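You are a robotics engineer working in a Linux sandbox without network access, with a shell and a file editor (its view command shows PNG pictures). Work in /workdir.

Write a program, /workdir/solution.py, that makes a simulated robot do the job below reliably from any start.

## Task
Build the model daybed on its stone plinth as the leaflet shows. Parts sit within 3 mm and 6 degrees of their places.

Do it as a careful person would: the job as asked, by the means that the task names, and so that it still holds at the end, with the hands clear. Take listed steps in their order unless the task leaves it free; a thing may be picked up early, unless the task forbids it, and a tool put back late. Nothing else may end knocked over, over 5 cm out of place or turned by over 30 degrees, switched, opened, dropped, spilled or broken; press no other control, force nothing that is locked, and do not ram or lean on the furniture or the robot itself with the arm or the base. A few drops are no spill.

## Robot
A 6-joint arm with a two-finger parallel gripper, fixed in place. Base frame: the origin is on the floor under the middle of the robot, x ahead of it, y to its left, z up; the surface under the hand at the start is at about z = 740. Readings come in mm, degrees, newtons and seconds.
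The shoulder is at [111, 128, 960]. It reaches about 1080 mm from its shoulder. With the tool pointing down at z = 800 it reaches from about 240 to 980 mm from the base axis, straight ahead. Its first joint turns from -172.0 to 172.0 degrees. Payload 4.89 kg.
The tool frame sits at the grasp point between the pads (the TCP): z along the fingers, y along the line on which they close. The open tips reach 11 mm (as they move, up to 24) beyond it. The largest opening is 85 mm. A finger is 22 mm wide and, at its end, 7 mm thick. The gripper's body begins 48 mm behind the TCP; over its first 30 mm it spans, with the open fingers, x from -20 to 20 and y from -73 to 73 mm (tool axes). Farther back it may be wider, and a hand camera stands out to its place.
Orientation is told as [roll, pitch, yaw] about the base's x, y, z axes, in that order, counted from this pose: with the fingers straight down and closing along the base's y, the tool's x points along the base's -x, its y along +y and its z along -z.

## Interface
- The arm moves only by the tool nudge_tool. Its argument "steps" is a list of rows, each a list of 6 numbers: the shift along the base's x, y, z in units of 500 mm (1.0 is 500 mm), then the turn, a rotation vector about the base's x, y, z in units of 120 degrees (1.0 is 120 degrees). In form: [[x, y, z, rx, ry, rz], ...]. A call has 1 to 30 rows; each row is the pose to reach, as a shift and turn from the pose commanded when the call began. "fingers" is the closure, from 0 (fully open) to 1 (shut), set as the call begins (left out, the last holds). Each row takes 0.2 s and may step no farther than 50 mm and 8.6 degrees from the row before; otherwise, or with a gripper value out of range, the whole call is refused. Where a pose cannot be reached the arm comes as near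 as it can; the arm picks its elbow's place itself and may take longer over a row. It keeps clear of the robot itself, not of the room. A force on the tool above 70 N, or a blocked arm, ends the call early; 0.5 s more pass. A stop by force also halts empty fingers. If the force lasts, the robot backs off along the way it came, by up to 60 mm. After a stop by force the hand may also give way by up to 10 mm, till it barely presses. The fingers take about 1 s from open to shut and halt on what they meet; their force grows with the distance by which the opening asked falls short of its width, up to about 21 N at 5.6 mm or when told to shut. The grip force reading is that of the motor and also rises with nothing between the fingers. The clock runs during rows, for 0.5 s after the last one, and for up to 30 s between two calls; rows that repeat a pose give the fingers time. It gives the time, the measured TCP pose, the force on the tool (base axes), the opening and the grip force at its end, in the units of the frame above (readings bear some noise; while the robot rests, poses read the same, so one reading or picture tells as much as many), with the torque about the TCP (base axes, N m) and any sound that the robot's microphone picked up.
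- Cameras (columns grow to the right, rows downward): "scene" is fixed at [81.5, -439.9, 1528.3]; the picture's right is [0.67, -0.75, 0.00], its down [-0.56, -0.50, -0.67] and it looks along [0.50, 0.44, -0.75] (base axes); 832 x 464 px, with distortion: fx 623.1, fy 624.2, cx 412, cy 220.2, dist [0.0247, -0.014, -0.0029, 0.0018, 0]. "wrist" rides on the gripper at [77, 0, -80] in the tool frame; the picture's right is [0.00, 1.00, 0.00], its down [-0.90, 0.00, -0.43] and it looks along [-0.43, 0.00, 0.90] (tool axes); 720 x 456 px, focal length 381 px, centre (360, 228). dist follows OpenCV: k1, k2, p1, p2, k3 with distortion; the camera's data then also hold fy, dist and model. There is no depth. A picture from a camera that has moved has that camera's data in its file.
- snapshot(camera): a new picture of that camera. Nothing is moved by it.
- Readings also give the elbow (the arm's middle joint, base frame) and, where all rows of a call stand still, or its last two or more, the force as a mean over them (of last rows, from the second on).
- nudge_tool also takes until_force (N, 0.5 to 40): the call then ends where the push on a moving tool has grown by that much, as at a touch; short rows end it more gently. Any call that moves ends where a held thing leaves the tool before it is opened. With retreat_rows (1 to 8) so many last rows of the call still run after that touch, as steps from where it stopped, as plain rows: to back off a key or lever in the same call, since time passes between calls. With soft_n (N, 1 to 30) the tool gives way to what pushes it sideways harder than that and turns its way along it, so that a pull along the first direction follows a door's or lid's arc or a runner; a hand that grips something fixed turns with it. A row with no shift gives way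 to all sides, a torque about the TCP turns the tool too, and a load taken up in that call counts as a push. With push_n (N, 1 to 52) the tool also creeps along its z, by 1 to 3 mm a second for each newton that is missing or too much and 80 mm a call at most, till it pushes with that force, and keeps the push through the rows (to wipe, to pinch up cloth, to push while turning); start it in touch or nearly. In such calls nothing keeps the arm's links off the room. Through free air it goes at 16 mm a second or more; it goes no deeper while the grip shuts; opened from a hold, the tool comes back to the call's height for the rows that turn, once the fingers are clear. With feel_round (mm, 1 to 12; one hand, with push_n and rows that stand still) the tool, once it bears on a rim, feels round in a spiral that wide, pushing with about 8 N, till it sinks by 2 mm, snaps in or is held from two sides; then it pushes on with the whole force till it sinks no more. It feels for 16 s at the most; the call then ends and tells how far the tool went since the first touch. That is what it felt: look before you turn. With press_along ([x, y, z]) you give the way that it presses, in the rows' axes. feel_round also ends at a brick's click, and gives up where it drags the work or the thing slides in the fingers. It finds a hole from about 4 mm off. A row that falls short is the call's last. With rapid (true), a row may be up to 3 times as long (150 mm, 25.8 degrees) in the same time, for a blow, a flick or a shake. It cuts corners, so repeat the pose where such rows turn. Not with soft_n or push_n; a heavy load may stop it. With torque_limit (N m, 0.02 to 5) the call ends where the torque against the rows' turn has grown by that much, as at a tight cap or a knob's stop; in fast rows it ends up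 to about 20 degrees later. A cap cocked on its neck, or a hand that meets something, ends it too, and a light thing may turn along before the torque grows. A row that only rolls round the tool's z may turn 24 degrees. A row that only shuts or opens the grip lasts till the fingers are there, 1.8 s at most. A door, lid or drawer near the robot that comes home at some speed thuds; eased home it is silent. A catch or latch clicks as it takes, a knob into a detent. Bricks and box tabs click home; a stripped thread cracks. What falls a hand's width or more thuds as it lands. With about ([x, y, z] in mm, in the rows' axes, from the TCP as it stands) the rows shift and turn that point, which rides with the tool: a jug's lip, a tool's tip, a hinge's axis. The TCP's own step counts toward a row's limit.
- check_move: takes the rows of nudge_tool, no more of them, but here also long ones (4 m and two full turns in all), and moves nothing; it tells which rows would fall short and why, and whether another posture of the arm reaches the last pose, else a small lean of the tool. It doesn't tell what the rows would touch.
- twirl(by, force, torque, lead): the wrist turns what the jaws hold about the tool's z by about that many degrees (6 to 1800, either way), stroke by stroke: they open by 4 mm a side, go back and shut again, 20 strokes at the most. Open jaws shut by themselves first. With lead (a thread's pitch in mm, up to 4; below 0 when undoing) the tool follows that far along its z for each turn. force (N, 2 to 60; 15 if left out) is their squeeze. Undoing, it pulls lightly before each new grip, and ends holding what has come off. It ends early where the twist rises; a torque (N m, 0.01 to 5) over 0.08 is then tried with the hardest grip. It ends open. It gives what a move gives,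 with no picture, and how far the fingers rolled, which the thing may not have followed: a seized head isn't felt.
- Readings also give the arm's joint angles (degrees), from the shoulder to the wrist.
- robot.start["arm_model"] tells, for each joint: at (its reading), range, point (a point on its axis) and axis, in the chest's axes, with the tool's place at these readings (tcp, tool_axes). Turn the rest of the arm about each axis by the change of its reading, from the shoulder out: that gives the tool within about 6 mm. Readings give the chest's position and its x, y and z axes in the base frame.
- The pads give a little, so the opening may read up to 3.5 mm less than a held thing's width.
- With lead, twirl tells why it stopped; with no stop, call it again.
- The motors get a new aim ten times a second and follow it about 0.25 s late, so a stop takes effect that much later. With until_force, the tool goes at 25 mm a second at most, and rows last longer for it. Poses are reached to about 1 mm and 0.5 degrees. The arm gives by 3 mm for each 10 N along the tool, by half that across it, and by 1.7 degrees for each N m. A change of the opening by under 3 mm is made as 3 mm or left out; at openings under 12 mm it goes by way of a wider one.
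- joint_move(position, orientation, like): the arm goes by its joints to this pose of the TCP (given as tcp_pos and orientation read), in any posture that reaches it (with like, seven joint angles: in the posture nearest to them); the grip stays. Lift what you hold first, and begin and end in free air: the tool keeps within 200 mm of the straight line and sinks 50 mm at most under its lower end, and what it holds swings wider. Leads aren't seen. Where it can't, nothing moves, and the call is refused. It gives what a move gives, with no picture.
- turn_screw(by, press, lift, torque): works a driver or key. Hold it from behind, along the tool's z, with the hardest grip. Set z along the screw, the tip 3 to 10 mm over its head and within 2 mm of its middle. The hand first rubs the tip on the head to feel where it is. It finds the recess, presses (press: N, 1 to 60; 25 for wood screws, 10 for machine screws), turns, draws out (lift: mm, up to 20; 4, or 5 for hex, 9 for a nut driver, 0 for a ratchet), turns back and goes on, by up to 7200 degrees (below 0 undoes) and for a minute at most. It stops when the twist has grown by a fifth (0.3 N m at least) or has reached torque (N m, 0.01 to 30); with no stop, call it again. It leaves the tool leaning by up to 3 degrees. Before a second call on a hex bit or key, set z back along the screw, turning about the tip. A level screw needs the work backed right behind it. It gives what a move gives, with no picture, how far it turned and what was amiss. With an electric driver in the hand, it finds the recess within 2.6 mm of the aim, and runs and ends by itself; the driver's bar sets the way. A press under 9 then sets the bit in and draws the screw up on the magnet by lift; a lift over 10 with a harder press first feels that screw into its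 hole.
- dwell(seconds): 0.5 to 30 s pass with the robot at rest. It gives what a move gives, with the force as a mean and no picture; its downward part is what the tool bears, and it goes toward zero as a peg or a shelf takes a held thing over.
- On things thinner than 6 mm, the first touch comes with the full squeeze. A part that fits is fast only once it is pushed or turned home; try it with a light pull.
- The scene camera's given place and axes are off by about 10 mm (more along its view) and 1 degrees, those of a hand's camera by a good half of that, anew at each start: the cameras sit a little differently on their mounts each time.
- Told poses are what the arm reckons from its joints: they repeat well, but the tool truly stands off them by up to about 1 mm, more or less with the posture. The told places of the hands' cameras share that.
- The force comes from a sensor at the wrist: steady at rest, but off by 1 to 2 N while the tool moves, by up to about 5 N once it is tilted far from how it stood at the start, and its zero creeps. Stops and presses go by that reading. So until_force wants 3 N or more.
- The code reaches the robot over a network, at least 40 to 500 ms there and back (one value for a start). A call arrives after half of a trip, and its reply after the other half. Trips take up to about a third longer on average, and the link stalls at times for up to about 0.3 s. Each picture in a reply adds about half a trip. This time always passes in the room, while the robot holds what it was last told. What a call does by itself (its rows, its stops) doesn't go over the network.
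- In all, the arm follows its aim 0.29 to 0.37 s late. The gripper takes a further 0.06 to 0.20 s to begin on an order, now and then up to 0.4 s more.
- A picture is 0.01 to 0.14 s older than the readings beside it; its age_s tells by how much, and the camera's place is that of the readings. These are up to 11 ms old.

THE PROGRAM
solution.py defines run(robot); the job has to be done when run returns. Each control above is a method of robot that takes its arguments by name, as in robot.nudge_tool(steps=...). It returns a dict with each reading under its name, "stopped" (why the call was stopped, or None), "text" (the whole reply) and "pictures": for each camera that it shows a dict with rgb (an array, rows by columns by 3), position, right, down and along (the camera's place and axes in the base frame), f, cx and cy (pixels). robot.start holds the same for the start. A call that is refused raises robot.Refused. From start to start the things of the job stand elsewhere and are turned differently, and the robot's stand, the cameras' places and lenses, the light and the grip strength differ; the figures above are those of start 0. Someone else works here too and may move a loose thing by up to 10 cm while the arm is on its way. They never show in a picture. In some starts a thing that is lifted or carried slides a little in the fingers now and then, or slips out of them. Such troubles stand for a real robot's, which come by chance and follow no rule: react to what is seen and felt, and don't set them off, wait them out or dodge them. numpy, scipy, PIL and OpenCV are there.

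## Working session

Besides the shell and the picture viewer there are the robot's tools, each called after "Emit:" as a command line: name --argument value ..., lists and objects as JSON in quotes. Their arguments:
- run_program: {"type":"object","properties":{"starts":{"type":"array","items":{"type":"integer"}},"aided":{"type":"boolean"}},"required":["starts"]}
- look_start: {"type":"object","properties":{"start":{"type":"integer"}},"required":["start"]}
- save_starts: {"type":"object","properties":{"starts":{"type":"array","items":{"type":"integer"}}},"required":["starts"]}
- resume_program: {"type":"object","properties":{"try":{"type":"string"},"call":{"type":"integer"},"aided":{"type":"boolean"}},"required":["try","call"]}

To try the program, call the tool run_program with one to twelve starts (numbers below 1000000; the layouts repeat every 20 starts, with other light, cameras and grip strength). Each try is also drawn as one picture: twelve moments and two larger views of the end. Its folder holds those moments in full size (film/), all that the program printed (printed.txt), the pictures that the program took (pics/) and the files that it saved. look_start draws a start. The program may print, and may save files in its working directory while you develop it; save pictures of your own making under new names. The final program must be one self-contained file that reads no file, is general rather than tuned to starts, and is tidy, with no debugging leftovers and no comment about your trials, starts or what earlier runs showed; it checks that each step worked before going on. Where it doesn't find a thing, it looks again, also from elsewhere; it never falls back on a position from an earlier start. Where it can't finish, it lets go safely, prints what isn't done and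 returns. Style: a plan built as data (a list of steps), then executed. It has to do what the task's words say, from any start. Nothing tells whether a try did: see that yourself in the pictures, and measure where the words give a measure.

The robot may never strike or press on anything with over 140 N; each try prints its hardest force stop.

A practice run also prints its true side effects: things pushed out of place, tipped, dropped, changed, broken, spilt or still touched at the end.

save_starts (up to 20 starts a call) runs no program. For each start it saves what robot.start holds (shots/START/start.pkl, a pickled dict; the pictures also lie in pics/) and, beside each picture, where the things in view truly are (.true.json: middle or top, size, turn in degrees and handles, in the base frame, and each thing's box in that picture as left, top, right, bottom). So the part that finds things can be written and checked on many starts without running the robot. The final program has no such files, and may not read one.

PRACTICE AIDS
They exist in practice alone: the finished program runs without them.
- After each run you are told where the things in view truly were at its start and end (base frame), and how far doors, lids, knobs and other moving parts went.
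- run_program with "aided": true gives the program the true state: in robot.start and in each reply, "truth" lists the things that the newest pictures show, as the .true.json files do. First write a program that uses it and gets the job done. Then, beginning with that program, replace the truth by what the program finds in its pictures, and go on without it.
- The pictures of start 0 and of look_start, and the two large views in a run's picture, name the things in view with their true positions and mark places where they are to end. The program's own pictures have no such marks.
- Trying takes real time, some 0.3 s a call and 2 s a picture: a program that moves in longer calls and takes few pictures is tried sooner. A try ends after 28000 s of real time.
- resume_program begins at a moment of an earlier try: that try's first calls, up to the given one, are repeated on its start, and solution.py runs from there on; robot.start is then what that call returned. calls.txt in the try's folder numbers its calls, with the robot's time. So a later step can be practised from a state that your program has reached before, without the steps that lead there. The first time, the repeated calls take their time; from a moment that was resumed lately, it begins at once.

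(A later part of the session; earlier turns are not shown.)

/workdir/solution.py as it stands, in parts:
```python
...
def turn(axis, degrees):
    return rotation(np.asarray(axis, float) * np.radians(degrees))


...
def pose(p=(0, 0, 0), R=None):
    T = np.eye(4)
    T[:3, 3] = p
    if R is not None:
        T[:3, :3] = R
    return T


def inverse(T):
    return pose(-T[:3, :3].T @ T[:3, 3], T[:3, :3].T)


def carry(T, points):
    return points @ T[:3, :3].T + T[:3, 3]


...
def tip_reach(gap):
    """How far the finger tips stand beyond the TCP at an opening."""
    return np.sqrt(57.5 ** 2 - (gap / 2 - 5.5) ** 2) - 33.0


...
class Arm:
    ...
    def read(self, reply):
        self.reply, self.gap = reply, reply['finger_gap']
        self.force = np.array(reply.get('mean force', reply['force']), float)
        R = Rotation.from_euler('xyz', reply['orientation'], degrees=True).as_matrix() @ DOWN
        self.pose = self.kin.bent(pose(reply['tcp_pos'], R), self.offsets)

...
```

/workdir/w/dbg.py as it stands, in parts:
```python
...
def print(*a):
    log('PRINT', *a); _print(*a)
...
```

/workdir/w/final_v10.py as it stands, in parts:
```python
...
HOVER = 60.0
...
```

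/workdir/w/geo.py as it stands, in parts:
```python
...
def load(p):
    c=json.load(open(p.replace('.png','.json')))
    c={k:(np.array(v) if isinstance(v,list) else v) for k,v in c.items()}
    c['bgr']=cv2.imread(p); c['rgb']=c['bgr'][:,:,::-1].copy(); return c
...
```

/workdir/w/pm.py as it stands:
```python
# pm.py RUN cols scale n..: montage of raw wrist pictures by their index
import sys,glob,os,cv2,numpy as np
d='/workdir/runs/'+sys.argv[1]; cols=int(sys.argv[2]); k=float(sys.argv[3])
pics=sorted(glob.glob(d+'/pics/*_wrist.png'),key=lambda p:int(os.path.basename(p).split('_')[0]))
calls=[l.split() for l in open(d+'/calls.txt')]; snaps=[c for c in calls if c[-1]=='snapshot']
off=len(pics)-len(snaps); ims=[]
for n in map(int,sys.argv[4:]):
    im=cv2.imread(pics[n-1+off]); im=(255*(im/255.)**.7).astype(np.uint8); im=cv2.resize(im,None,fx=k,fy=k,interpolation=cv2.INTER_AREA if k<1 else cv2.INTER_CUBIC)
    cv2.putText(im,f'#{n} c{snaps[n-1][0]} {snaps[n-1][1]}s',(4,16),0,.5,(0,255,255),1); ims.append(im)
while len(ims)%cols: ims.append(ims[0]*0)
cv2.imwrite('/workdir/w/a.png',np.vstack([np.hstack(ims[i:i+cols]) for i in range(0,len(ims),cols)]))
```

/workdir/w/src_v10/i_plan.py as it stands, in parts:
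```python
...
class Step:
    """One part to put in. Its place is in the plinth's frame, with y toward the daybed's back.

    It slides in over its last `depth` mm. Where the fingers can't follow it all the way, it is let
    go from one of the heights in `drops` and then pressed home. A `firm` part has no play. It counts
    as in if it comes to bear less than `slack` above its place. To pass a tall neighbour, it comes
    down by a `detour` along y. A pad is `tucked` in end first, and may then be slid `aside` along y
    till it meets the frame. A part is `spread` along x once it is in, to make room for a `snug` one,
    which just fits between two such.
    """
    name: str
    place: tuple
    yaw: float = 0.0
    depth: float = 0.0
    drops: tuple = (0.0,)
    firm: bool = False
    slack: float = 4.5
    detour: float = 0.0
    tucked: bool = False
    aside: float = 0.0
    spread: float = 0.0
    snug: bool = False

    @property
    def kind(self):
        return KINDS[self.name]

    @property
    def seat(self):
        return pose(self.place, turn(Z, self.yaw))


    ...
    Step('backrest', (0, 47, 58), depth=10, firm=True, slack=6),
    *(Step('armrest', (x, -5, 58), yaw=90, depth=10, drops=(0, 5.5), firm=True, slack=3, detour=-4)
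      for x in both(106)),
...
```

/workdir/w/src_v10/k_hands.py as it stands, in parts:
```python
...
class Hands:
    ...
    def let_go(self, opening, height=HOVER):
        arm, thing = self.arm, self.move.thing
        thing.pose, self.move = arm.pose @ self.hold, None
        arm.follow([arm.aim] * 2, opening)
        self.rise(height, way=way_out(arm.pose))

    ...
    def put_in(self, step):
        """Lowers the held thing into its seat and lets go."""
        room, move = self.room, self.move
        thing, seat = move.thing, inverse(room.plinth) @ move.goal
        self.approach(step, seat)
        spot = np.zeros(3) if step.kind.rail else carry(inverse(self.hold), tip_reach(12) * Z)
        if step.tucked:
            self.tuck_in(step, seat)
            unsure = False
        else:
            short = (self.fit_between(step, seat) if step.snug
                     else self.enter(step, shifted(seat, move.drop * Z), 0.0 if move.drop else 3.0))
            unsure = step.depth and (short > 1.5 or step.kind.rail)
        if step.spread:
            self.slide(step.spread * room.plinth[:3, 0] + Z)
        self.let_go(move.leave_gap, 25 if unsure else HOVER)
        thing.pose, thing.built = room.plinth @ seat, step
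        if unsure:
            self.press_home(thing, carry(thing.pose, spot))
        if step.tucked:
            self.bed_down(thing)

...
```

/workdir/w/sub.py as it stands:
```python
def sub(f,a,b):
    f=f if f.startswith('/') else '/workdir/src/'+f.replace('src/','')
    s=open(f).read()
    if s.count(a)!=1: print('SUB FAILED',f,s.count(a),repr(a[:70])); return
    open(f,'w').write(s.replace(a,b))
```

```bash
cd /workdir && python3 - <<'EOF'
exec(open('/workdir/solution.py').read())
import glob,os,json
d='runs/068_start238'
pics=sorted(glob.glob(d+'/pics/*_wrist.json'),key=lambda p:int(os.path.basename(p).split('_')[0]))
calls=[l.split() for l in open(d+'/calls.txt')]; snaps=[c for c in calls if c[-1]=='snapshot']
off=len(pics)-len(snaps)
P=pose((467,-365,740),turn(Z,-64))
cam=pose((77,0,-80),np.array([[0,1,0],[-0.9,0,-0.43],[-0.43,0,0.9]]).T); cam[:3,:3]=Rotation.from_matrix(cam[:3,:3]).as_matrix()
np.set_printoptions(precision=1,suppress=True)
print(open(pics[-1]).read()[:600])
for n in list(range(175,182))+list(range(186,200)):
    j=json.load(open(pics[n-1+off]))
    C=pose(j['position'],np.array([j['right'],j['down'],j['along']]).T)
    T=inverse(P)@C@inverse(cam)
    print(n,snaps[n-1][0],'tip',carry(T,tip_reach(8)*Z),'z',(T[:3,2]*57.3),'x',T[:3,0].round(2))
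EOF
```

```text
{"position": [443.5, -434.1, 1109.2], "right": [-0.9515, 0.3076, -0.0031], "down": [0.2979, 0.924, 0.24], "along": [0.0767, 0.2274, -0.9708], "f": 380.8, "cx": 360.0, "cy": 228.0, "age_s": 0.104}
175 517 tip [ 156.9 -253.    90. ] z [ -0.2  -0.1 -57.3] x [-0.9 -0.3  0. ]
176 522 tip [ 156.5 -251.1   90. ] z [ -0.2  -0.1 -57.3] x [-0.9 -0.3  0. ]
177 524 tip [-141.1   -8.9  128.4] z [  0.   -0.1 -57.3] x [ 0. -1.  0.]
178 526 tip [-106.1   -8.6  128.1] z [  0.   -0.1 -57.3] x [-0. -1.  0.]
179 528 tip [-106.3   -9.4  102.6] z [  0.2  -0.6 -57.3] x [-0. -1.  0.]
180 530 tip [-106.7   -5.4  101.6] z [ -0.   -0.1 -57.3] x [-0. -1.  0.]
181 538 tip [-106.6   -6.1  151.2] z [  0.   -0.1 -57.3] x [-0. -1.  0.]
186 548 tip [ -15.9 -267.7   58.6] z [  0.1  -0.1 -57.3] x [-0.8 -0.6 -0. ]
187 553 tip [ -16.  -266.7   59.5] z [  0.1  -0.1 -57.3] x [-0.8 -0.6 -0. ]
188 555 tip [ 232.6 -118.4   70.4] z [ -8.2  27.6 -49.5] x [-0.9 -0.3 -0. ]
189 561 tip [252.9 -49.  202.1] z [ -0.3   5.8 -57. ] x [-0.1  1.   0.1]
190 563 tip [195.3 -60.  192.6] z [  4.3  -2.1 -57.1] x [-0.9  0.4 -0.1]
191 565 tip [263.7 -75.2 204.9] z [-14.2 -15.4 -53.3] x [-0.6 -0.7  0.4]
192 567 tip [ 270.2 -130.6  199.1] z [  0.5  -1.4 -57.3] x [ 0.3 -0.9  0. ]
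193 569 tip [206.6 -51.8  57.1] z [  4.7 -43.4 -37.1] x [-1.  -0.2  0.1]
194 574 tip [221.7 -94.9  77.9] z [  4.6 -43.3 -37.3] x [-1.  -0.2  0.1]
195 576 tip [141.   23.6 129. ] z [  0.2  10.8 -56.3] x [0.  1.  0.2]
196 578 tip [106.3  23.5 129. ] z [  0.   10.3 -56.4] x [0.  1.  0.2]
197 580 tip [105.6  23.3 102.7] z [  0.   10.3 -56.4] x [0.  1.  0.2]
198 582 tip [105.4  27.1 102.4] z [  0.2  10.8 -56.3] x [0.  1.  0.2]
199 590 tip [105.1  -6.5 150.1] z [  0.2  10.6 -56.3] x [-0.   1.   0.2]
```

```bash
cd /workdir && grep -n "def follow" -A32 src/e_arm.py; cat > solution.py <<'EOF'
GAP=20
def run(robot):
    print(robot.start['tcp_pos'], robot.start['finger_gap'], robot.start['force'])
    r=robot.nudge_tool(steps=[[0]*6]*2,fingers=1-GAP/85.3)
    print(r['tcp_pos'], r['finger_gap'], r['force'])
    r=robot.nudge_tool(steps=[[0,0,z/500,0,0,0] for z in (7,14,25,50,80,120)])
    print(r['tcp_pos'], r['finger_gap'], r['force'])
EOF
```

```text
117:    def follow(self, poses, opening=None, **options):
118-        """Goes through the poses. False if a call was stopped or fell short."""
119-        if opening is not None:
120-            self.opening = float(np.clip(opening, 0, 85.3))
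121-            options['fingers'] = 1 - self.opening / 85.3
122-        for first in range(0, len(poses), 30):
123-            batch = poses[first:first + 30]
124-            origin, *told = (self.kin.bent(T, -self.offsets) for T in [self.aim, *batch])
125-            steps = [step_between(origin, T) for T in told]
126-            rows = [[*map(float, s[:3] / 500), *map(float, np.degrees(s[3:]) / 120)] for s in steps]
127-            self.read(self.robot.nudge_tool(steps=rows, **options))
128-            self.aim = batch[-1]
129-            distance, angle = apart(self.pose, self.aim)
130-            if self.reply['stopped'] or distance > 4 + GIVE * np.linalg.norm(self.force) or angle > 2:
131-                if 'until_force' not in options: log('  !short', distance, angle, self.reply['text'][-200:])  #DBG
132-                self.aim = self.pose
133-                return False
134-        return True
135-
136-    def line(self, T, pace=46.0, rest=0, **options):
137-        return self.follow(straight(self.aim, T, pace) + [T] * rest, **options)
138-
139-    def swing(self, A, B):
140-        """Poses on an arc round the robot from A to B; the wrist rolls the way that its joint allows."""
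141-        rolls = self.kin.solve(np.array([A, B]))[0]
142-        first, last = yaw_of(A), yaw_of(B)
143-        last += 360 * np.round((first + np.diff(rolls[:, 0] - rolls[:, 5])[0] - last) / 360)
144-        lean = np.degrees(np.arccos(np.clip(A[:3, 2] @ B[:3, 2], -1, 1)))
145-        a, b = (np.array([np.hypot(*T[:2, 3]), bearing(T[:3, 3]), T[2, 3]]) for T in (A, B))
146-        length = np.linalg.norm((b - a) * (1, np.radians(max(a[0], b[0])), 1))
147-        n = int(np.ceil(max(length / 46, np.hypot(last - first, 1.2 * lean) / 7.0, 1)))
148-        poses = []
149-        for t in np.arange(1, n + 1) / n:
```

Emit:
resume_program --try "068_start238" --call 583

```text
start 238: the program ran to its end; ended at 1090 s after 2 calls; force stops 0; side effects: none; picture: runs/069_start238/film.png
truly, at the start (base frame, mm): stone plinth middle [467.0, -364.0, 748.0], turned -64.0 degrees; model leg middle [312.0, -587.0, 764.0], turned -35.0 degrees; model leg middle [494.0, -801.0, 773.0], turned -30.0 degrees; model leg middle [297.0, -733.0, 770.0], turned 55.0 degrees; model leg middle [249.0, -503.0, 770.0], turned 32.0 degrees; short apron middle [476.0, -747.0, 761.0], turned -135.0 degrees; long apron middle [589.0, -542.0, 756.0], turned -135.0 degrees; short apron middle [183.0, -736.0, 751.0], turned -33.0 degrees; long apron middle [624.0, -578.0, 756.0], turned -135.0 degrees; seat frame middle [684.0, -320.0, 746.0], turned -43.0 degrees; yellow model pad middle [738.0, -217.0, 746.0], turned -46.0 degrees; red model pad middle [801.0, -178.0, 746.0], turned -43.0 degrees; model backrest middle [663.0, -617.0, 764.0], turned -135.0 degrees; model armrest middle [310.0, -616.0, 760.0], turned -45.0 degrees; model armrest middle [278.0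, -648.0, 760.0], turned -45.0 degrees; model bolster middle [353.0, -803.0, 747.0], turned 72.0 degrees
truly, at the end (base frame, mm): stone plinth middle [467.0, -365.0, 748.0], turned -64.0 degrees; model leg middle [553.0, -439.0, 776.0], turned -64.0 degrees; model leg middle [471.0, -478.0, 776.0], turned -154.0 degrees; model leg middle [462.0, -252.0, 776.0], turned 115.0 degrees; model leg middle [381.0, -291.0, 776.0], turned -154.0 degrees; long apron middle [425.0, -384.0, 785.0], turned -64.0 degrees; seat frame middle [467.0, -365.0, 802.0], turned -64.0 degrees; yellow model pad middle [450.0, -375.0, 810.0], turned -64.0 degrees; red model pad middle [484.0, -358.0, 810.0], turned -64.0 degrees; model backrest middle [509.0, -345.0, 820.0], turned -64.0 degrees; model armrest middle [416.0, -272.0, 816.0], turned 26.0 degrees; model armrest middle [508.0, -463.0, 816.0], turned 26.0 degrees; model bolster middle [429.0, -289.0, 823.0], turned -64.0 degrees; model cushion middle [446.0, -319.0, 823.0], turned -154.0 degrees; model bolster middle [503.0, -440.0, 823.0], turned -59.0 degrees; model cushion middle [488.0, -411.0, 823.0], turned -154.0 degrees
[533.9, -450.0, 857.5] 8.1 [-2.4, 0.7, 0.6]
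[534.1, -450.0, 856.2] 20.0 [-1.7, 1.1, 0.4]
[534.0, -449.7, 976.3] 20.0 [-1.6, 1.1, 0.0]
```

```bash
cd /workdir && sed -i 's/^GAP=20/GAP=13/' solution.py
```

```text
(no output)
```

Emit:
resume_program --try "068_start238" --call 583

```text
start 238: the program ran to its end; ended at 1090 s after 2 calls; force stops 0; side effects: none; picture: runs/070_start238/film.png
truly, at the start (base frame, mm): stone plinth middle [467.0, -364.0, 748.0], turned -64.0 degrees; model leg middle [312.0, -587.0, 764.0], turned -35.0 degrees; model leg middle [494.0, -801.0, 773.0], turned -30.0 degrees; model leg middle [297.0, -733.0, 770.0], turned 55.0 degrees; model leg middle [249.0, -503.0, 770.0], turned 32.0 degrees; short apron middle [476.0, -747.0, 761.0], turned -135.0 degrees; long apron middle [589.0, -542.0, 756.0], turned -135.0 degrees; short apron middle [183.0, -736.0, 751.0], turned -33.0 degrees; long apron middle [624.0, -578.0, 756.0], turned -135.0 degrees; seat frame middle [684.0, -320.0, 746.0], turned -43.0 degrees; yellow model pad middle [738.0, -217.0, 746.0], turned -46.0 degrees; red model pad middle [801.0, -178.0, 746.0], turned -43.0 degrees; model backrest middle [663.0, -617.0, 764.0], turned -135.0 degrees; model armrest middle [310.0, -616.0, 760.0], turned -45.0 degrees; model armrest middle [278.0, -648.0, 760.0], turned -45.0 degrees; model bolster middle [353.0, -803.0, 747.0], turned 72.0 degrees
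truly, at the end (base frame, mm): stone plinth middle [467.0, -365.0, 748.0], turned -64.0 degrees; model leg middle [553.0, -439.0, 776.0], turned -64.0 degrees; model leg middle [471.0, -478.0, 776.0], turned -154.0 degrees; model leg middle [462.0, -252.0, 776.0], turned 115.0 degrees; model leg middle [381.0, -291.0, 776.0], turned -154.0 degrees; long apron middle [425.0, -384.0, 785.0], turned -64.0 degrees; seat frame middle [467.0, -365.0, 802.0], turned -64.0 degrees; yellow model pad middle [450.0, -375.0, 810.0], turned -64.0 degrees; red model pad middle [484.0, -358.0, 810.0], turned -64.0 degrees; model backrest middle [509.0, -345.0, 820.0], turned -64.0 degrees; model armrest middle [416.0, -272.0, 816.0], turned 26.0 degrees; model armrest middle [508.0, -463.0, 816.0], turned 26.0 degrees; model bolster middle [429.0, -289.0, 823.0], turned -64.0 degrees; model cushion middle [446.0, -319.0, 823.0], turned -154.0 degrees; model bolster middle [505.0, -442.0, 823.0], turned -63.0 degrees; model cushion middle [488.0, -411.0, 823.0], turned -154.0 degrees
[533.9, -450.0, 857.5] 8.1 [-2.4, 0.7, 0.6]
[534.2, -450.0, 856.6] 12.7 [-1.7, 1.1, 0.4]
[534.2, -449.7, 976.4] 12.7 [-1.6, 1.1, 0.0]
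```

```bash
cd /workdir && python3 - <<'EOF'
exec(open('w/sub.py').read())
sub('i_plan.py','''    which just fits between two such.
''','''    which just fits between two such. To let go, the fingers open by no more than `spare`.
''')
sub('i_plan.py','''    snug: bool = False
''','''    snug: bool = False
    spare: float = 12.0
''')
sub('i_plan.py','''firm=True, slack=3, detour=-4)''','''firm=True, slack=3, detour=-4, spare=5)''')
sub('k_hands.py','''        self.let_go(move.leave_gap, 25 if unsure else HOVER)''','''        self.let_go(min(move.leave_gap, round(move.grip.width + step.spare)), 25 if unsure else HOVER)''')
EOF
./final.sh && python3 w/lint.py; awk 'length>120' solution.py; diff solution.py w/final_v10.py; ./build.sh w/dbg.py
```

```text
1763c1763
<     which just fits between two such. To let go, the fingers open by no more than `spare`.
---
>     which just fits between two such.
1777d1776
<     spare: float = 12.0
1800c1799
<     *(Step('armrest', (x, -5, 58), yaw=90, depth=10, drops=(0, 5.5), firm=True, slack=3, detour=-4, spare=5)
---
>     *(Step('armrest', (x, -5, 58), yaw=90, depth=10, drops=(0, 5.5), firm=True, slack=3, detour=-4)
2350c2349
<         self.let_go(min(move.leave_gap, round(move.grip.width + step.spare)), 25 if unsure else HOVER)
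---
>         self.let_go(move.leave_gap, 25 if unsure else HOVER)
```

Emit:
run_program --starts '[238,240,242,243,244,245,246,247,248,249]'

```text
start 238: the program ran to its end; ended at 1383 s after 663 calls; force stops 0; side effects: none; picture: runs/071_start238/film.png
truly, at the start (base frame, mm): stone plinth middle [467.0, -364.0, 748.0], turned -64.0 degrees; model leg middle [312.0, -587.0, 764.0], turned -35.0 degrees; model leg middle [494.0, -801.0, 773.0], turned -30.0 degrees; model leg middle [297.0, -733.0, 770.0], turned 55.0 degrees; model leg middle [249.0, -503.0, 770.0], turned 32.0 degrees; short apron middle [476.0, -747.0, 761.0], turned -135.0 degrees; long apron middle [589.0, -542.0, 756.0], turned -135.0 degrees; short apron middle [183.0, -736.0, 751.0], turned -33.0 degrees; long apron middle [624.0, -578.0, 756.0], turned -135.0 degrees; seat frame middle [684.0, -320.0, 746.0], turned -43.0 degrees; yellow model pad middle [738.0, -217.0, 746.0], turned -46.0 degrees; red model pad middle [801.0, -178.0, 746.0], turned -43.0 degrees; model backrest middle [663.0, -617.0, 764.0], turned -135.0 degrees; model armrest middle [310.0, -616.0, 760.0], turned -45.0 degrees; model armrest middle [278.0, -648.0, 760.0], turned -45.0 degrees; model bolster middle [353.0, -803.0, 747.0], turned 72.0 degrees
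truly, at the end (base frame, mm): stone plinth middle [467.0, -365.0, 748.0], turned -64.0 degrees; model leg middle [553.0, -439.0, 776.0], turned -64.0 degrees; model leg middle [471.0, -478.0, 776.0], turned -154.0 degrees; model leg middle [381.0, -291.0, 776.0], turned -154.0 degrees; short apron middle [512.0, -459.0, 785.0], turned 26.0 degrees; long apron middle [426.0, -385.0, 785.0], turned -64.0 degrees; short apron middle [421.0, -271.0, 785.0], turned 26.0 degrees; long apron middle [508.0, -346.0, 785.0], turned -64.0 degrees; seat frame middle [466.0, -364.0, 802.0], turned -64.0 degrees; yellow model pad middle [449.0, -373.0, 810.0], turned -64.0 degrees; red model pad middle [484.0, -357.0, 810.0], turned -64.0 degrees; model backrest middle [486.0, -644.0, 744.0], turned -47.0 degrees; model armrest middle [310.0, -616.0, 760.0], turned -45.0 degrees; model armrest middle [278.0, -648.0, 760.0], turned -45.0 degrees; model bolster middle [429.0, -287.0, 823.0], turned 116.0 degrees; model cushion middle [445.0, -318.0, 823.0], turned -157.0 degrees
Trying again: the short apron is not in the fingers
Trying again: the backrest is not in the fingers
Trying again: the backrest is not in the fingers
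Trying again: the backrest is not in the fingers
Trying again: there is no way to take the backrest
Trying again: there is no way to take the backrest
Trying again: there is no way to take the backrest
Trying again: there is no way to take the backrest
Trying again: there is no way to take the backrest
Trying again: there is no way to take the backrest
Trying again: there is no way to take the backrest
Trying again: there is no way to take the backrest
Trying again: there is no way to take the backrest
Trying again: there is no way to take the backrest
Giving up: there is no way to take the backrest. Not put in: backrest, armrest, armrest

start 240: the program ran to its end; ended at 874 s after 508 calls; force stops 0; side effects: none; picture: runs/071_start240/film.png
truly, at the start (base frame, mm): stone plinth middle [574.0, 81.0, 748.0], turned -91.0 degrees; model leg middle [697.0, -79.0, 770.0], turned 59.0 degrees; model leg middle [596.0, -344.0, 770.0], turned -73.0 degrees; model leg middle [818.0, -234.0, 770.0], turned -10.0 degrees; model leg middle [423.0, 185.0, 770.0], turned -143.0 degrees; short apron middle [561.0, -242.0, 751.0], turned -1.0 degrees; long apron middle [700.0, 83.0, 756.0], turned -90.0 degrees; short apron middle [815.0, -142.0, 761.0], turned -90.0 degrees; long apron middle [750.0, 83.0, 756.0], turned -90.0 degrees; seat frame middle [604.0, 306.0, 746.0], turned -5.0 degrees; yellow model pad middle [653.0, 414.0, 746.0], turned 3.0 degrees; red model pad middle [608.0, 499.0, 746.0], turned 1.0 degrees; model backrest middle [805.0, 83.0, 764.0], turned -90.0 degrees; model armrest middle [555.0, -166.0, 760.0], turned 0.0 degrees; model armrest middle [555.0, -212.0, 760.0], turned 0.0 degrees; model bolster middle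 [676.0, -182.0, 747.0], turned -48.0 degrees
truly, at the end (base frame, mm): stone plinth middle [574.0, 81.0, 748.0], turned -91.0 degrees; model leg middle [531.0, 185.0, 776.0], turned -1.0 degrees; model leg middle [617.0, -25.0, 776.0], turned -91.0 degrees; model leg middle [527.0, -23.0, 776.0], turned -1.0 degrees; short apron middle [572.0, -24.0, 785.0], turned 179.0 degrees; long apron middle [529.0, 81.0, 785.0], turned 89.0 degrees; seat frame middle [574.0, 80.0, 802.0], turned -91.0 degrees; yellow model pad middle [555.0, 80.0, 810.0], turned -91.0 degrees; red model pad middle [593.0, 80.0, 810.0], turned 89.0 degrees; model backrest middle [621.0, 80.0, 820.0], turned -91.0 degrees; model armrest middle [567.0, -25.0, 816.0], turned -1.0 degrees; model armrest middle [571.0, 187.0, 816.0], turned -1.0 degrees; model bolster middle [573.0, -6.0, 823.0], turned -92.0 degrees; model cushion middle [576.0, 131.0, 823.0], turned -1.0 degrees; model bolster middle [575.0, 166.0, 823.0], turned -91.0 degrees; model cushion middle [573.0, 29.0, 823.0], turned 179.0 degrees
Trying again: the red pad is not in the fingers

start 242: the program ran to its end; ended at 835 s after 497 calls; force stops 0; side effects: none; picture: runs/071_start242/film.png
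truly, at the start (base frame, mm): stone plinth middle [578.0, 191.0, 748.0], turned -88.0 degrees; model leg middle [402.0, 143.0, 770.0], turned -11.0 degrees; model leg middle [447.0, 77.0, 770.0], turned -30.0 degrees; model leg middle [726.0, -187.0, 770.0], turned 161.0 degrees; model leg middle [323.0, 113.0, 770.0], turned -164.0 degrees; short apron middle [765.0, -42.0, 761.0], turned -90.0 degrees; long apron middle [700.0, 183.0, 756.0], turned -90.0 degrees; short apron middle [855.0, -92.0, 751.0], turned -88.0 degrees; long apron middle [771.0, 183.0, 753.0], turned -94.0 degrees; seat frame middle [527.0, 408.0, 746.0], turned 3.0 degrees; yellow model pad middle [643.0, 517.0, 746.0], turned -7.0 degrees; red model pad middle [567.0, 586.0, 746.0], turned 2.0 degrees; model backrest middle [805.0, 183.0, 764.0], turned -90.0 degrees; model armrest middle [555.0, -66.0, 760.0], turned 0.0 degrees; model armrest middle [555.0, -112.0, 760.0], turned 0.0 degrees; model bolster middle [666.0, -97.0, 747.0], turned -82.0 degrees
truly, at the end (base frame, mm): stone plinth middle [578.0, 191.0, 748.0], turned -88.0 degrees; model leg middle [535.0, 86.0, 776.0], turned 92.0 degrees; model leg middle [530.0, 294.0, 776.0], turned 91.0 degrees; model leg middle [626.0, 88.0, 776.0], turned -89.0 degrees; long apron middle [532.0, 190.0, 785.0], turned 92.0 degrees; short apron middle [580.0, 86.0, 785.0], turned -179.0 degrees; long apron middle [624.0, 192.0, 785.0], turned -88.0 degrees; seat frame middle [578.0, 191.0, 802.0], turned -89.0 degrees; yellow model pad middle [559.0, 191.0, 810.0], turned 91.0 degrees; red model pad middle [596.0, 191.0, 810.0], turned -89.0 degrees; model backrest middle [625.0, 192.0, 820.0], turned -89.0 degrees; model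 armrest middle [571.0, 297.0, 816.0], turned 1.0 degrees; model armrest middle [576.0, 84.0, 816.0], turned 1.0 degrees; model bolster middle [580.0, 105.0, 823.0], turned -89.0 degrees; model cushion middle [579.0, 141.0, 823.0], turned 2.0 degrees; model bolster middle [576.0, 277.0, 823.0], turned 91.0 degrees
Trying again: the seat frame is not in the fingers

start 243: the program ran to its end; ended at 885 s after 512 calls; force stops 0; side effects: none; picture: runs/071_start243/film.png
truly, at the start (base frame, mm): stone plinth middle [626.0, 185.0, 748.0], turned -92.0 degrees; model leg middle [769.0, 17.0, 770.0], turned -104.0 degrees; model leg middle [526.0, -137.0, 770.0], turned 76.0 degrees; model leg middle [724.0, -127.0, 770.0], turned 95.0 degrees; model leg middle [470.0, 140.0, 770.0], turned -146.0 degrees; short apron middle [925.0, -171.0, 751.0], turned -70.0 degrees; long apron middle [750.0, 183.0, 756.0], turned -90.0 degrees; short apron middle [838.0, -49.0, 754.0], turned -149.0 degrees; long apron middle [800.0, 183.0, 756.0], turned -90.0 degrees; seat frame middle [633.0, 412.0, 746.0], turned 3.0 degrees; yellow model pad middle [671.0, 517.0, 746.0], turned 3.0 degrees; red model pad middle [709.0, 586.0, 746.0], turned 176.0 degrees; model backrest middle [855.0, 183.0, 764.0], turned -90.0 degrees; model armrest middle [605.0, -66.0, 760.0], turned 0.0 degrees; model armrest middle [605.0, -112.0, 760.0], turned 0.0 degrees; model bolster middle [729.0, -67.0, 747.0], turned -94.0 degrees
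truly, at the end (base frame, mm): stone plinth middle [626.0, 185.0, 748.0], turned -92.0 degrees; model leg middle [669.0, 80.0, 776.0], turned 179.0 degrees; model leg middle [584.0, 291.0, 776.0], turned 89.0 degrees; model leg middle [579.0, 83.0, 776.0], turned -1.0 degrees; short apron middle [623.0, 81.0, 785.0], turned 179.0 degrees; long apron middle [581.0, 186.0, 785.0], turned 88.0 degrees; seat frame middle [627.0, 186.0, 802.0], turned -91.0 degrees; yellow model pad middle [607.0, 187.0, 810.0], turned 89.0 degrees; red model pad middle [645.0, 186.0, 810.0], turned -91.0 degrees; model backrest middle [674.0, 184.0, 820.0], turned 89.0 degrees; model armrest middle [624.0, 292.0, 816.0], turned -1.0 degrees; model armrest middle [614.0, 80.0, 823.0], turned -2.0 degrees; model bolster middle [629.0, 272.0, 823.0], turned -91.0 degrees; model cushion middle [626.0, 135.0, 823.0], turned 89.0 degrees; model bolster middle [624.0, 99.0, 823.0], turned 89.0 degrees; model cushion middle [628.0, 236.0, 823.0], turned -91.0 degrees
Trying again: the armrest stands proud

start 244: the program ran to its end; ended at 927 s after 536 calls; force stops 0; side effects: none; picture: runs/071_start244/film.png
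truly, at the start (base frame, mm): stone plinth middle [576.0, 96.0, 748.0], turned -91.0 degrees; model leg middle [475.0, -84.0, 770.0], turned -109.0 degrees; model leg middle [452.0, 41.0, 770.0], turned -37.0 degrees; model leg middle [781.0, -151.0, 773.0], turned -158.0 degrees; model leg middle [732.0, -95.0, 757.0], turned 2.0 degrees; short apron middle [778.0, -249.0, 749.0], turned 129.0 degrees; long apron middle [700.0, 83.0, 756.0], turned -90.0 degrees; short apron middle [876.0, -247.0, 751.0], turned -81.0 degrees; long apron middle [750.0, 83.0, 756.0], turned -90.0 degrees; seat frame middle [609.0, 314.0, 746.0], turned -1.0 degrees; yellow model pad middle [550.0, 415.0, 746.0], turned 3.0 degrees; red model pad middle [558.0, 484.0, 746.0], turned -2.0 degrees; model backrest middle [805.0, 83.0, 764.0], turned -90.0 degrees; model armrest middle [555.0, -166.0, 760.0], turned 0.0 degrees; model armrest middle [555.0, -212.0, 760.0], turned 0.0 degrees; model bolster middle [742.0, -59.0, 747.0], turned -89.0 degrees
truly, at the end (base frame, mm): stone plinth middle [576.0, 96.0, 748.0], turned -91.0 degrees; model leg middle [533.0, 202.0, 776.0], turned 89.0 degrees; model leg middle [529.0, -7.0, 776.0], turned -91.0 degrees; model leg middle [619.0, -8.0, 776.0], turned -1.0 degrees; short apron middle [574.0, -8.0, 785.0], turned -1.0 degrees; seat frame middle [576.0, 97.0, 802.0], turned -91.0 degrees; yellow model pad middle [557.0, 98.0, 810.0], turned 89.0 degrees; red model pad middle [595.0, 97.0, 810.0], turned 89.0 degrees; model backrest middle [623.0, 96.0, 820.0], turned 89.0 degrees; model armrest middle [569.0, -9.0, 816.0], turned -1.0 degrees; model armrest middle [573.0, 203.0, 816.0], turned -1.0 degrees; model bolster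 middle [574.0, 11.0, 823.0], turned -91.0 degrees; model cushion middle [576.0, 47.0, 823.0], turned 88.0 degrees; model bolster middle [578.0, 183.0, 823.0], turned -91.0 degrees; model cushion middle [577.0, 146.0, 823.0], turned 179.0 degrees; model table middle [576.0, 97.0, 828.0], turned -91.0 degrees
Trying again: the red pad does not sit in the fingers as it should

start 245: the program ran to its end; ended at 952 s after 497 calls; force stops 0; side effects: none; picture: runs/071_start245/film.png
truly, at the start (base frame, mm): stone plinth middle [681.0, -12.0, 748.0], turned -90.0 degrees; model leg middle [580.0, -94.0, 770.0], turned 111.0 degrees; model leg middle [740.0, -400.0, 770.0], turned 18.0 degrees; model leg middle [426.0, -62.0, 770.0], turned 172.0 degrees; model leg middle [547.0, -46.0, 770.0], turned 126.0 degrees; short apron middle [647.0, -201.0, 763.0], turned -35.0 degrees; long apron middle [800.0, -17.0, 756.0], turned -90.0 degrees; short apron middle [931.0, -387.0, 751.0], turned -98.0 degrees; long apron middle [850.0, -17.0, 756.0], turned -90.0 degrees; seat frame middle [655.0, 211.0, 746.0], turned 2.0 degrees; yellow model pad middle [887.0, 263.0, 746.0], turned 165.0 degrees; red model pad middle [660.0, 355.0, 746.0], turned 19.0 degrees; model backrest middle [905.0, -17.0, 764.0], turned -90.0 degrees; model armrest middle [655.0, -266.0, 760.0], turned 0.0 degrees; model armrest middle [655.0, -312.0, 760.0], turned 0.0 degrees; model bolster middle [512.0, -136.0, 747.0], turned -151.0 degrees
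truly, at the end (base frame, mm): stone plinth middle [681.0, -12.0, 748.0], turned -90.0 degrees; model leg middle [636.0, 92.0, 776.0], turned -89.0 degrees; model leg middle [727.0, -116.0, 776.0], turned -90.0 degrees; model leg middle [637.0, -116.0, 776.0], turned -180.0 degrees; long apron middle [727.0, -12.0, 785.0], turned 90.0 degrees; short apron middle [682.0, -117.0, 785.0], turned -179.0 degrees; seat frame middle [681.0, -12.0, 802.0], turned -89.0 degrees; yellow model pad middle [662.0, -11.0, 810.0], turned -89.0 degrees; red model pad middle [699.0, -12.0, 810.0], turned 91.0 degrees; model backrest middle [729.0, -11.0, 820.0], turned 90.0 degrees; model armrest middle [675.0, 94.0, 816.0], turned 0.0 degrees; model armrest middle [677.0, -118.0, 816.0], turned 0.0 degrees; model bolster middle [682.0, -98.0, 823.0], turned -90.0 degrees; model cushion middle [682.0, -61.0, 823.0], turned 91.0 degrees; model bolster middle [680.0, 74.0, 823.0], turned 91.0 degrees; model cushion middle [681.0, 38.0, 823.0], turned -180.0 degrees

start 246: the program ran to its end; ended at 1178 s after 656 calls; force stops 0; side effects: none; picture: runs/071_start246/film.png
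truly, at the start (base frame, mm): stone plinth middle [675.0, 146.0, 748.0], turned -91.0 degrees; model leg middle [757.0, -146.0, 770.0], turned 30.0 degrees; model leg middle [818.0, -177.0, 770.0], turned 78.0 degrees; model leg middle [572.0, -53.0, 770.0], turned -87.0 degrees; model leg middle [716.0, 2.0, 755.0], turned 100.0 degrees; short apron middle [865.0, -92.0, 761.0], turned -90.0 degrees; long apron middle [800.0, 133.0, 756.0], turned -90.0 degrees; short apron middle [952.0, -97.0, 753.0], turned -9.0 degrees; long apron middle [523.0, 77.0, 751.0], turned -61.0 degrees; seat frame middle [724.0, 358.0, 746.0], turned 0.0 degrees; yellow model pad middle [819.0, 463.0, 746.0], turned -3.0 degrees; red model pad middle [645.0, 542.0, 746.0], turned 0.0 degrees; model backrest middle [905.0, 133.0, 764.0], turned -90.0 degrees; model armrest middle [655.0, -116.0, 760.0], turned 0.0 degrees; model armrest middle [655.0, -162.0, 760.0], turned 0.0 degrees; model bolster middle [508.0, -165.0, 747.0], turned -149.0 degrees
truly, at the end (base frame, mm): stone plinth middle [675.0, 146.0, 748.0], turned -91.0 degrees; model leg middle [718.0, 41.0, 776.0], turned 89.0 degrees; model leg middle [627.0, 43.0, 776.0], turned 89.0 degrees; model leg middle [633.0, 251.0, 776.0], turned 89.0 degrees; long apron middle [721.0, 145.0, 785.0], turned 89.0 degrees; short apron middle [672.0, 42.0, 785.0], turned -2.0 degrees; seat frame middle [675.0, 146.0, 802.0], turned -91.0 degrees; yellow model pad middle [655.0, 147.0, 810.0], turned 89.0 degrees; red model pad middle [693.0, 146.0, 810.0], turned -91.0 degrees; model backrest middle [721.0, 145.0, 820.0], turned -91.0 degrees; model armrest middle [667.0, 40.0, 816.0], turned -2.0 degrees; model armrest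 middle [672.0, 252.0, 816.0], turned -1.0 degrees; model bolster middle [677.0, 232.0, 823.0], turned -92.0 degrees; model cushion middle [674.0, 96.0, 823.0], turned 178.0 degrees; model bolster middle [671.0, 59.0, 823.0], turned -93.0 degrees; model cushion middle [676.0, 196.0, 823.0], turned 89.0 degrees
Trying again: the short apron is not in the fingers
Trying again: the short apron is not in the fingers
Trying again: the armrest is not in the fingers
Trying again: the armrest is not in the fingers

start 247: the program ran to its end; ended at 1030 s after 555 calls; force stops 0; side effects: none; picture: runs/071_start247/film.png
truly, at the start (base frame, mm): stone plinth middle [508.0, -461.0, 748.0], turned -135.0 degrees; model leg middle [270.0, -776.0, 770.0], turned 33.0 degrees; model leg middle [564.0, -832.0, 770.0], turned 30.0 degrees; model leg middle [304.0, -807.0, 770.0], turned 115.0 degrees; model leg middle [423.0, -399.0, 770.0], turned -43.0 degrees; short apron middle [468.0, -914.0, 751.0], turned -158.0 degrees; long apron middle [369.0, -300.0, 751.0], turned -173.0 degrees; short apron middle [433.0, -749.0, 754.0], turned 39.0 degrees; long apron middle [624.0, -578.0, 756.0], turned -135.0 degrees; seat frame middle [698.0, -359.0, 746.0], turned -45.0 degrees; yellow model pad middle [722.0, -208.0, 746.0], turned 128.0 degrees; red model pad middle [833.0, -209.0, 746.0], turned -39.0 degrees; model backrest middle [663.0, -617.0, 764.0], turned -135.0 degrees; model armrest middle [310.0, -616.0, 760.0], turned -45.0 degrees; model armrest middle [278.0, -648.0, 760.0], turned -45.0 degrees; model bolster middle [205.0, -490.0, 747.0], turned -74.0 degrees
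truly, at the end (base frame, mm): stone plinth middle [508.0, -461.0, 748.0], turned -135.0 degrees; model leg middle [402.0, -502.0, 776.0], turned 135.0 degrees; model leg middle [466.0, -566.0, 776.0], turned -45.0 degrees; model leg middle [550.0, -356.0, 776.0], turned 45.0 degrees; short apron middle [434.0, -534.0, 785.0], turned -45.0 degrees; seat frame middle [507.0, -462.0, 802.0], turned -135.0 degrees; yellow model pad middle [494.0, -447.0, 810.0], turned -135.0 degrees; red model pad middle [520.0, -475.0, 810.0], turned -135.0 degrees; model backrest middle [540.0, -496.0, 820.0], turned -135.0 degrees; model armrest middle [429.0, -532.0, 816.0], turned -45.0 degrees; model armrest middle [579.0, -383.0, 816.0], turned -45.0 degrees; model bolster middle [446.0, -521.0, 823.0], turned 45.0 degrees; model cushion middle [542.0, -426.0, 823.0], turned 46.0 degrees; model bolster middle [569.0, -401.0, 823.0], turned 45.0 degrees; model cushion middle [472.0, -496.0, 823.0], turned -45.0 degrees; model table middle [507.0, -461.0, 828.0], turned -135.0 degrees
Trying again: the short apron is not in the fingers
Trying again: the red pad is not in the fingers

start 248: the program ran to its end; ended at 1100 s after 512 calls; force stops 0; side effects: none; picture: runs/071_start248/film.png
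truly, at the start (base frame, mm): stone plinth middle [525.0, 137.0, 748.0], turned 130.0 degrees; model leg middle [543.0, -120.0, 770.0], turned 119.0 degrees; model leg middle [694.0, 145.0, 770.0], turned -89.0 degrees; model leg middle [583.0, -208.0, 770.0], turned 55.0 degrees; model leg middle [703.0, -90.0, 770.0], turned -96.0 degrees; short apron middle [758.0, 10.0, 751.0], turned -7.0 degrees; long apron middle [800.0, 133.0, 756.0], turned -90.0 degrees; short apron middle [878.0, -81.0, 757.0], turned 129.0 degrees; long apron middle [850.0, 133.0, 756.0], turned -90.0 degrees; seat frame middle [767.0, 368.0, 746.0], turned 1.0 degrees; yellow model pad middle [697.0, 475.0, 746.0], turned -2.0 degrees; red model pad middle [697.0, 539.0, 746.0], turned -4.0 degrees; model backrest middle [905.0, 133.0, 764.0], turned -90.0 degrees; model armrest middle [655.0, -116.0, 760.0], turned 0.0 degrees; model armrest middle [655.0, -162.0, 760.0], turned 0.0 degrees; model bolster middle [783.0, -120.0, 747.0], turned -63.0 degrees
truly, at the end (base frame, mm): stone plinth middle [525.0, 137.0, 748.0], turned 130.0 degrees; model leg middle [626.0, 86.0, 776.0], turned 130.0 degrees; model leg middle [424.0, 188.0, 776.0], turned 40.0 degrees; model leg middle [557.0, 28.0, 776.0], turned -50.0 degrees; long apron middle [490.0, 108.0, 785.0], turned -50.0 degrees; short apron middle [592.0, 57.0, 785.0], turned -140.0 degrees; seat frame middle [526.0, 137.0, 802.0], turned 130.0 degrees; yellow model pad middle [541.0, 149.0, 810.0], turned -50.0 degrees; red model pad middle [511.0, 125.0, 810.0], turned -50.0 degrees; model backrest middle [489.0, 107.0, 820.0], turned -50.0 degrees; model armrest middle [462.0, 222.0, 816.0], turned -141.0 degrees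; model armrest middle [597.0, 59.0, 816.0], turned -140.0 degrees; model bolster middle [580.0, 70.0, 823.0], turned -50.0 degrees; model cushion middle [493.0, 177.0, 823.0], turned -140.0 degrees; model bolster middle [470.0, 203.0, 823.0], turned 129.0 degrees; model cushion middle [557.0, 99.0, 823.0], turned -50.0 degrees

start 249: the program ran to its end; ended at 1236 s after 683 calls; force stops 0; side effects: none; picture: runs/071_start249/film.png
truly, at the start (base frame, mm): stone plinth middle [685.0, 33.0, 748.0], turned -90.0 degrees; model leg middle [504.0, 50.0, 770.0], turned -152.0 degrees; model leg middle [843.0, 176.0, 770.0], turned 180.0 degrees; model leg middle [548.0, -35.0, 770.0], turned 44.0 degrees; model leg middle [845.0, -107.0, 770.0], turned -86.0 degrees; short apron middle [865.0, -192.0, 761.0], turned -90.0 degrees; long apron middle [800.0, 33.0, 756.0], turned -90.0 degrees; short apron middle [952.0, -250.0, 748.0], turned -85.0 degrees; long apron middle [850.0, 33.0, 756.0], turned -90.0 degrees; seat frame middle [701.0, 261.0, 746.0], turned -2.0 degrees; yellow model pad middle [729.0, 368.0, 746.0], turned 2.0 degrees; red model pad middle [723.0, 444.0, 746.0], turned 0.0 degrees; model backrest middle [905.0, 33.0, 764.0], turned -90.0 degrees; model armrest middle [655.0, -216.0, 760.0], turned 0.0 degrees; model armrest middle [655.0, -262.0, 760.0], turned 0.0 degrees; model bolster middle [791.0, -227.0, 747.0], turned -118.0 degrees
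truly, at the end (base frame, mm): stone plinth middle [685.0, 33.0, 748.0], turned -90.0 degrees; model leg middle [640.0, -71.0, 776.0], turned -180.0 degrees; model leg middle [730.0, -71.0, 776.0], turned 0.0 degrees; model leg middle [640.0, 137.0, 776.0], turned -179.0 degrees; short apron middle [685.0, -72.0, 785.0], turned 0.0 degrees; long apron middle [730.0, 33.0, 785.0], turned 90.0 degrees; seat frame middle [685.0, 33.0, 802.0], turned -90.0 degrees; yellow model pad middle [665.0, 33.0, 810.0], turned -90.0 degrees; red model pad middle [703.0, 34.0, 810.0], turned 90.0 degrees; model backrest middle [731.0, 33.0, 820.0], turned -90.0 degrees; model armrest middle [680.0, -73.0, 816.0], turned 0.0 degrees; model armrest middle [679.0, 139.0, 816.0], turned 1.0 degrees; model bolster middle [685.0, 119.0, 823.0], turned -90.0 degrees; model cushion middle [685.0, 83.0, 823.0], turned 0.0 degrees; model bolster middle [684.0, -53.0, 823.0], turned -90.0 degrees; model cushion middle [685.0, -17.0, 823.0], turned 0.0 degrees
Trying again: the yellow pad is not in the fingers
Trying again: the low table is not in the fingers
Trying again: the low table is not in the fingers
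Trying again: the armrest is not in the fingers
Trying again: there is no way to take the armrest
```

```bash
cd /workdir; grep -n "STEP armrest" runs/071_start243/log.txt; awk '/STEP armrest/{f=1} f' runs/071_start243/log.txt | cut -c1-220 | head -90
```

```text
330: 753.8 #143 STEP armrest (-106 -5 58) from [605. -66. 760.] cost 2.5 w8 tip[0, 0, 30] tilt 0/0 gaps 26/20 drop 5.5
348: 792.7 #151 STEP armrest (106 -5 58) from [ 605. -112.  759.] cost 2.7 w8 tip[0, 0, 30] tilt 3/0 gaps 26/20 drop 5.5
 753.8 #143 STEP armrest (-106 -5 58) from [605. -66. 760.] cost 2.5 w8 tip[0, 0, 30] tilt 0/0 gaps 26/20 drop 5.5
 760.8 #144     confirm [ 0.13 -0.03 -0.01] 0.17 0.82
 765.7 #144     took short -0.11 error [ 0.15 -0.26 -0.11] gap 7.90 force [0.27 0.02 0.1 ]
 767.3 #145     held [-4.92 -0.17  3.97  0.02  0.64 -0.1 ] 0.61 0.86 0.86
 772.2 #146     held [-0.   -0.01 -0.58  0.    0.97 -0.  ] 0.81 0.83 0.82
 773.6 #147     model [ 0.03 -0.69 -0.02] 0.05 0.75
 773.6 #147     miss [0.41 0.58 0.29]
 776.8 #148     model [0.01 0.24 0.13] 0.05 0.71
 776.8 #148     miss [3.13 0.18 0.12]
 778.7 #149     model [-0.21 -0.12 -0.03] 0.08 0.72
 778.7 #149     miss [0.63 0.37 0.71]
 780.8 #150     model [ 0.12 -0.09  0.05] 0.05 0.67
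 780.8 #150     miss [0.28 0.37 0.8 ]
 783.3 #150     in short -0.72 force [0.4 0.6 0.1] at [-0.06  0.01 -0.72 -0.03 -0.12 -0.14]
 791.1 #150   !stopped stopped in row 5: the force on the tool changed by as much as was asked; the commanded pose now lies on the row's line, as far along as the tool got
 791.1 #150     pressed -0.60 [-0.1  0.   1. ]
 792.7 #151     model [-0.11 -0.16 -0.04] 0.05 0.65
 792.7 #151     inspect [-0.49  0.21  0.23  0.13  0.04  0.27] 0.44 0.47
 792.7 #151 STEP armrest (106 -5 58) from [ 605. -112.  759.] cost 2.7 w8 tip[0, 0, 30] tilt 3/0 gaps 26/20 drop 5.5
 796.9 #152     confirm [ 0.4   0.26 -0.01] 0.16 0.81
 801.6 #152     took short 0.27 error [-0.14 -0.37  0.28] gap 7.90 force [-0.09 -0.14  0.46]
 803.2 #153     held [ -3.02  -0.48  -1.64   0.1  -14.83  -0.23] 0.30 0.74 0.74
 805.7 #154     held [ 3.13  0.06 -3.29  0.07 -0.12 -0.07] 0.70 0.85 0.85
 807.2 #155     model [ 0.26 -0.07 -0.1 ] 0.04 0.79
 807.2 #155     miss [0.03 0.45 0.94]
 810.2 #156     model [-0.25  0.32  0.05] 0.08 0.86
 810.2 #156     miss [4.16 0.26 0.31]
 812.1 #157     model [ 0.1  -0.04  0.25] 0.20 0.81
 812.1 #157     miss [0.48 0.81 0.19]
 814.0 #158     model [-0.07 -0.04  0.11] 0.02 0.79
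 814.0 #158     miss [0.06 0.13 0.25]
 816.1 #158     in short 3.97 force [-2.9  1.1  5.4] at [-0.26 -0.12  2.78  0.21  0.06  0.21]
 818.9 #159     model [0.31 0.05 0.13] 0.20 0.83
 818.9 #159     miss [4.73 0.5  0.19]
 820.8 #160     model [-0.16  0.07 -0.  ] 0.15 0.82
 820.8 #160     miss [0.57 0.42 0.35]
 822.7 #161     model [-0.03 -0.04  0.03] 0.01 0.78
 822.7 #161     miss [0.19 0.54 0.49]
 824.9 #161     in short 3.13 force [-2.2  0.2  5.9] at [-0.2   0.61  1.81  0.2  -0.04  0.05]
 827.5 #162     held [ 0.3   0.34  1.82 -0.02 -0.02  0.06] 0.48 0.91 0.91
 828.9 #163     model [ 0.11 -0.14 -0.09] 0.15 0.77
 828.9 #163     miss [0.4  0.21 0.61]
 831.7 #164     model [0.06 0.09 0.  ] 0.10 0.83
 831.7 #164     miss [3.4  0.02 0.81]
 833.6 #165     model [-0.06 -0.06  0.04] 0.01 0.79
 833.6 #165     miss [0.57 0.03 0.47]
 836.6 #165     in short 3.00 force [-1.2 -0.1  4.5] at [-2.57  0.12  1.87  0.21  0.06  0.01]
 844.8 #165   !stopped stopped in row 5: the force on the tool changed by as much as was asked; the commanded pose now lies on the row's line, as far along as the tool got
 844.8 #165     pressed 4.49 [0.7 0.4 0.7]
 846.3 #165 PRINT Trying again: the armrest stands proud
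 858.3 #169     model [-0.24 -0.53 -0.37] 0.04 0.56
 858.3 #169   check low table [626.48 184.8  827.62] [ 0.09  0.63 -0.83 -0.   -0.    0.17] 0.50
 858.3 #169     seated 0.45 [ 0.09  0.63 -0.83  0.    0.    0.17]
 858.3 #169   check armrest [618.98  78.94 815.64] [-5.45 -4.63 -1.06 -2.19  8.71 -0.06] 0.43
 858.3 #169     seated 0.24 [-5.45 -4.63 -1.06 -2.19  8.71 -0.06]
 858.3 #169   check bolster [628.67 270.77 822.86] [ 0.25  0.6  -0.02  0.   -0.   -0.44] 0.61
 858.3 #169     seated 0.56 [ 0.25  0.6  -0.02  0.    0.   -0.44]
 858.3 #169   check bolster [624.28  98.82 822.89] [-0.26  0.17  0.05  0.    0.    0.03] 0.63
 858.3 #169     seated 0.65 [-0.26  0.17  0.05  0.    0.    0.03]
 858.3 #169   check cushion [625.2  134.81 821.23] [ 1.04  0.08  0.62  0.   -0.    0.5 ] 0.63
 858.3 #169     seated 0.41 [ 1.04  0.08  0.62  0.   -0.    0.5 ]
 858.3 #169   check cushion [627.75 234.78 821.22] [0.35 0.57 1.13 0.   0.   0.3 ] 0.69
 858.3 #169     seated 0.46 [0.35 0.57 1.13 0.   0.   0.3 ]
 858.3 #169   missing []
 878.8 #173     model [ 0.22  0.14 -0.19] 0.03 0.63
 878.8 #173   check low table [626.69 184.93 827.43] [-0.08  0.5  -0.56 -0.   -0.    0.05] 0.55
 878.8 #173     seated 0.51 [-0.08  0.5  -0.56  0.01 -0.    0.05]
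 878.8 #173   check bolster [628.85 270.91 822.67] [ 0.09  0.45  0.44  0.    0.   -0.2 ] 0.62
 878.8 #173     seated 0.56 [ 0.09  0.45  0.44  0.01 -0.   -0.2 ]
 878.8 #173   check bolster [624.53  98.96 822.69] [-0.49 -0.17  0.17 -0.   -0.    0.39] 0.70
 878.8 #173     seated 0.64 [-0.49 -0.17  0.17  0.01 -0.    0.39]
 878.8 #173   check cushion [625.44 134.95 821.04] [ 0.98 -0.26  0.5  -0.   -0.    0.86] 0.68
 878.8 #173     seated 0.51 [ 0.98 -0.26  0.5   0.01 -0.    0.86]
 878.8 #173   check cushion [627.95 234.92 821.03] [ 0.43  0.41  1.22  0.   -0.   -0.27] 0.67
 878.8 #173     seated 0.51 [ 0.43  0.41  1.22  0.01 -0.   -0.27]
 878.8 #173   missing []
 885.0 #173 END cpu 171.36 rss 299
```

```bash
cd /workdir && python3 w/pm.py 071_start243 4 0.68 145 146 150 152 153 154 158 162 165 166 167 169
```

```text
(no output)
```

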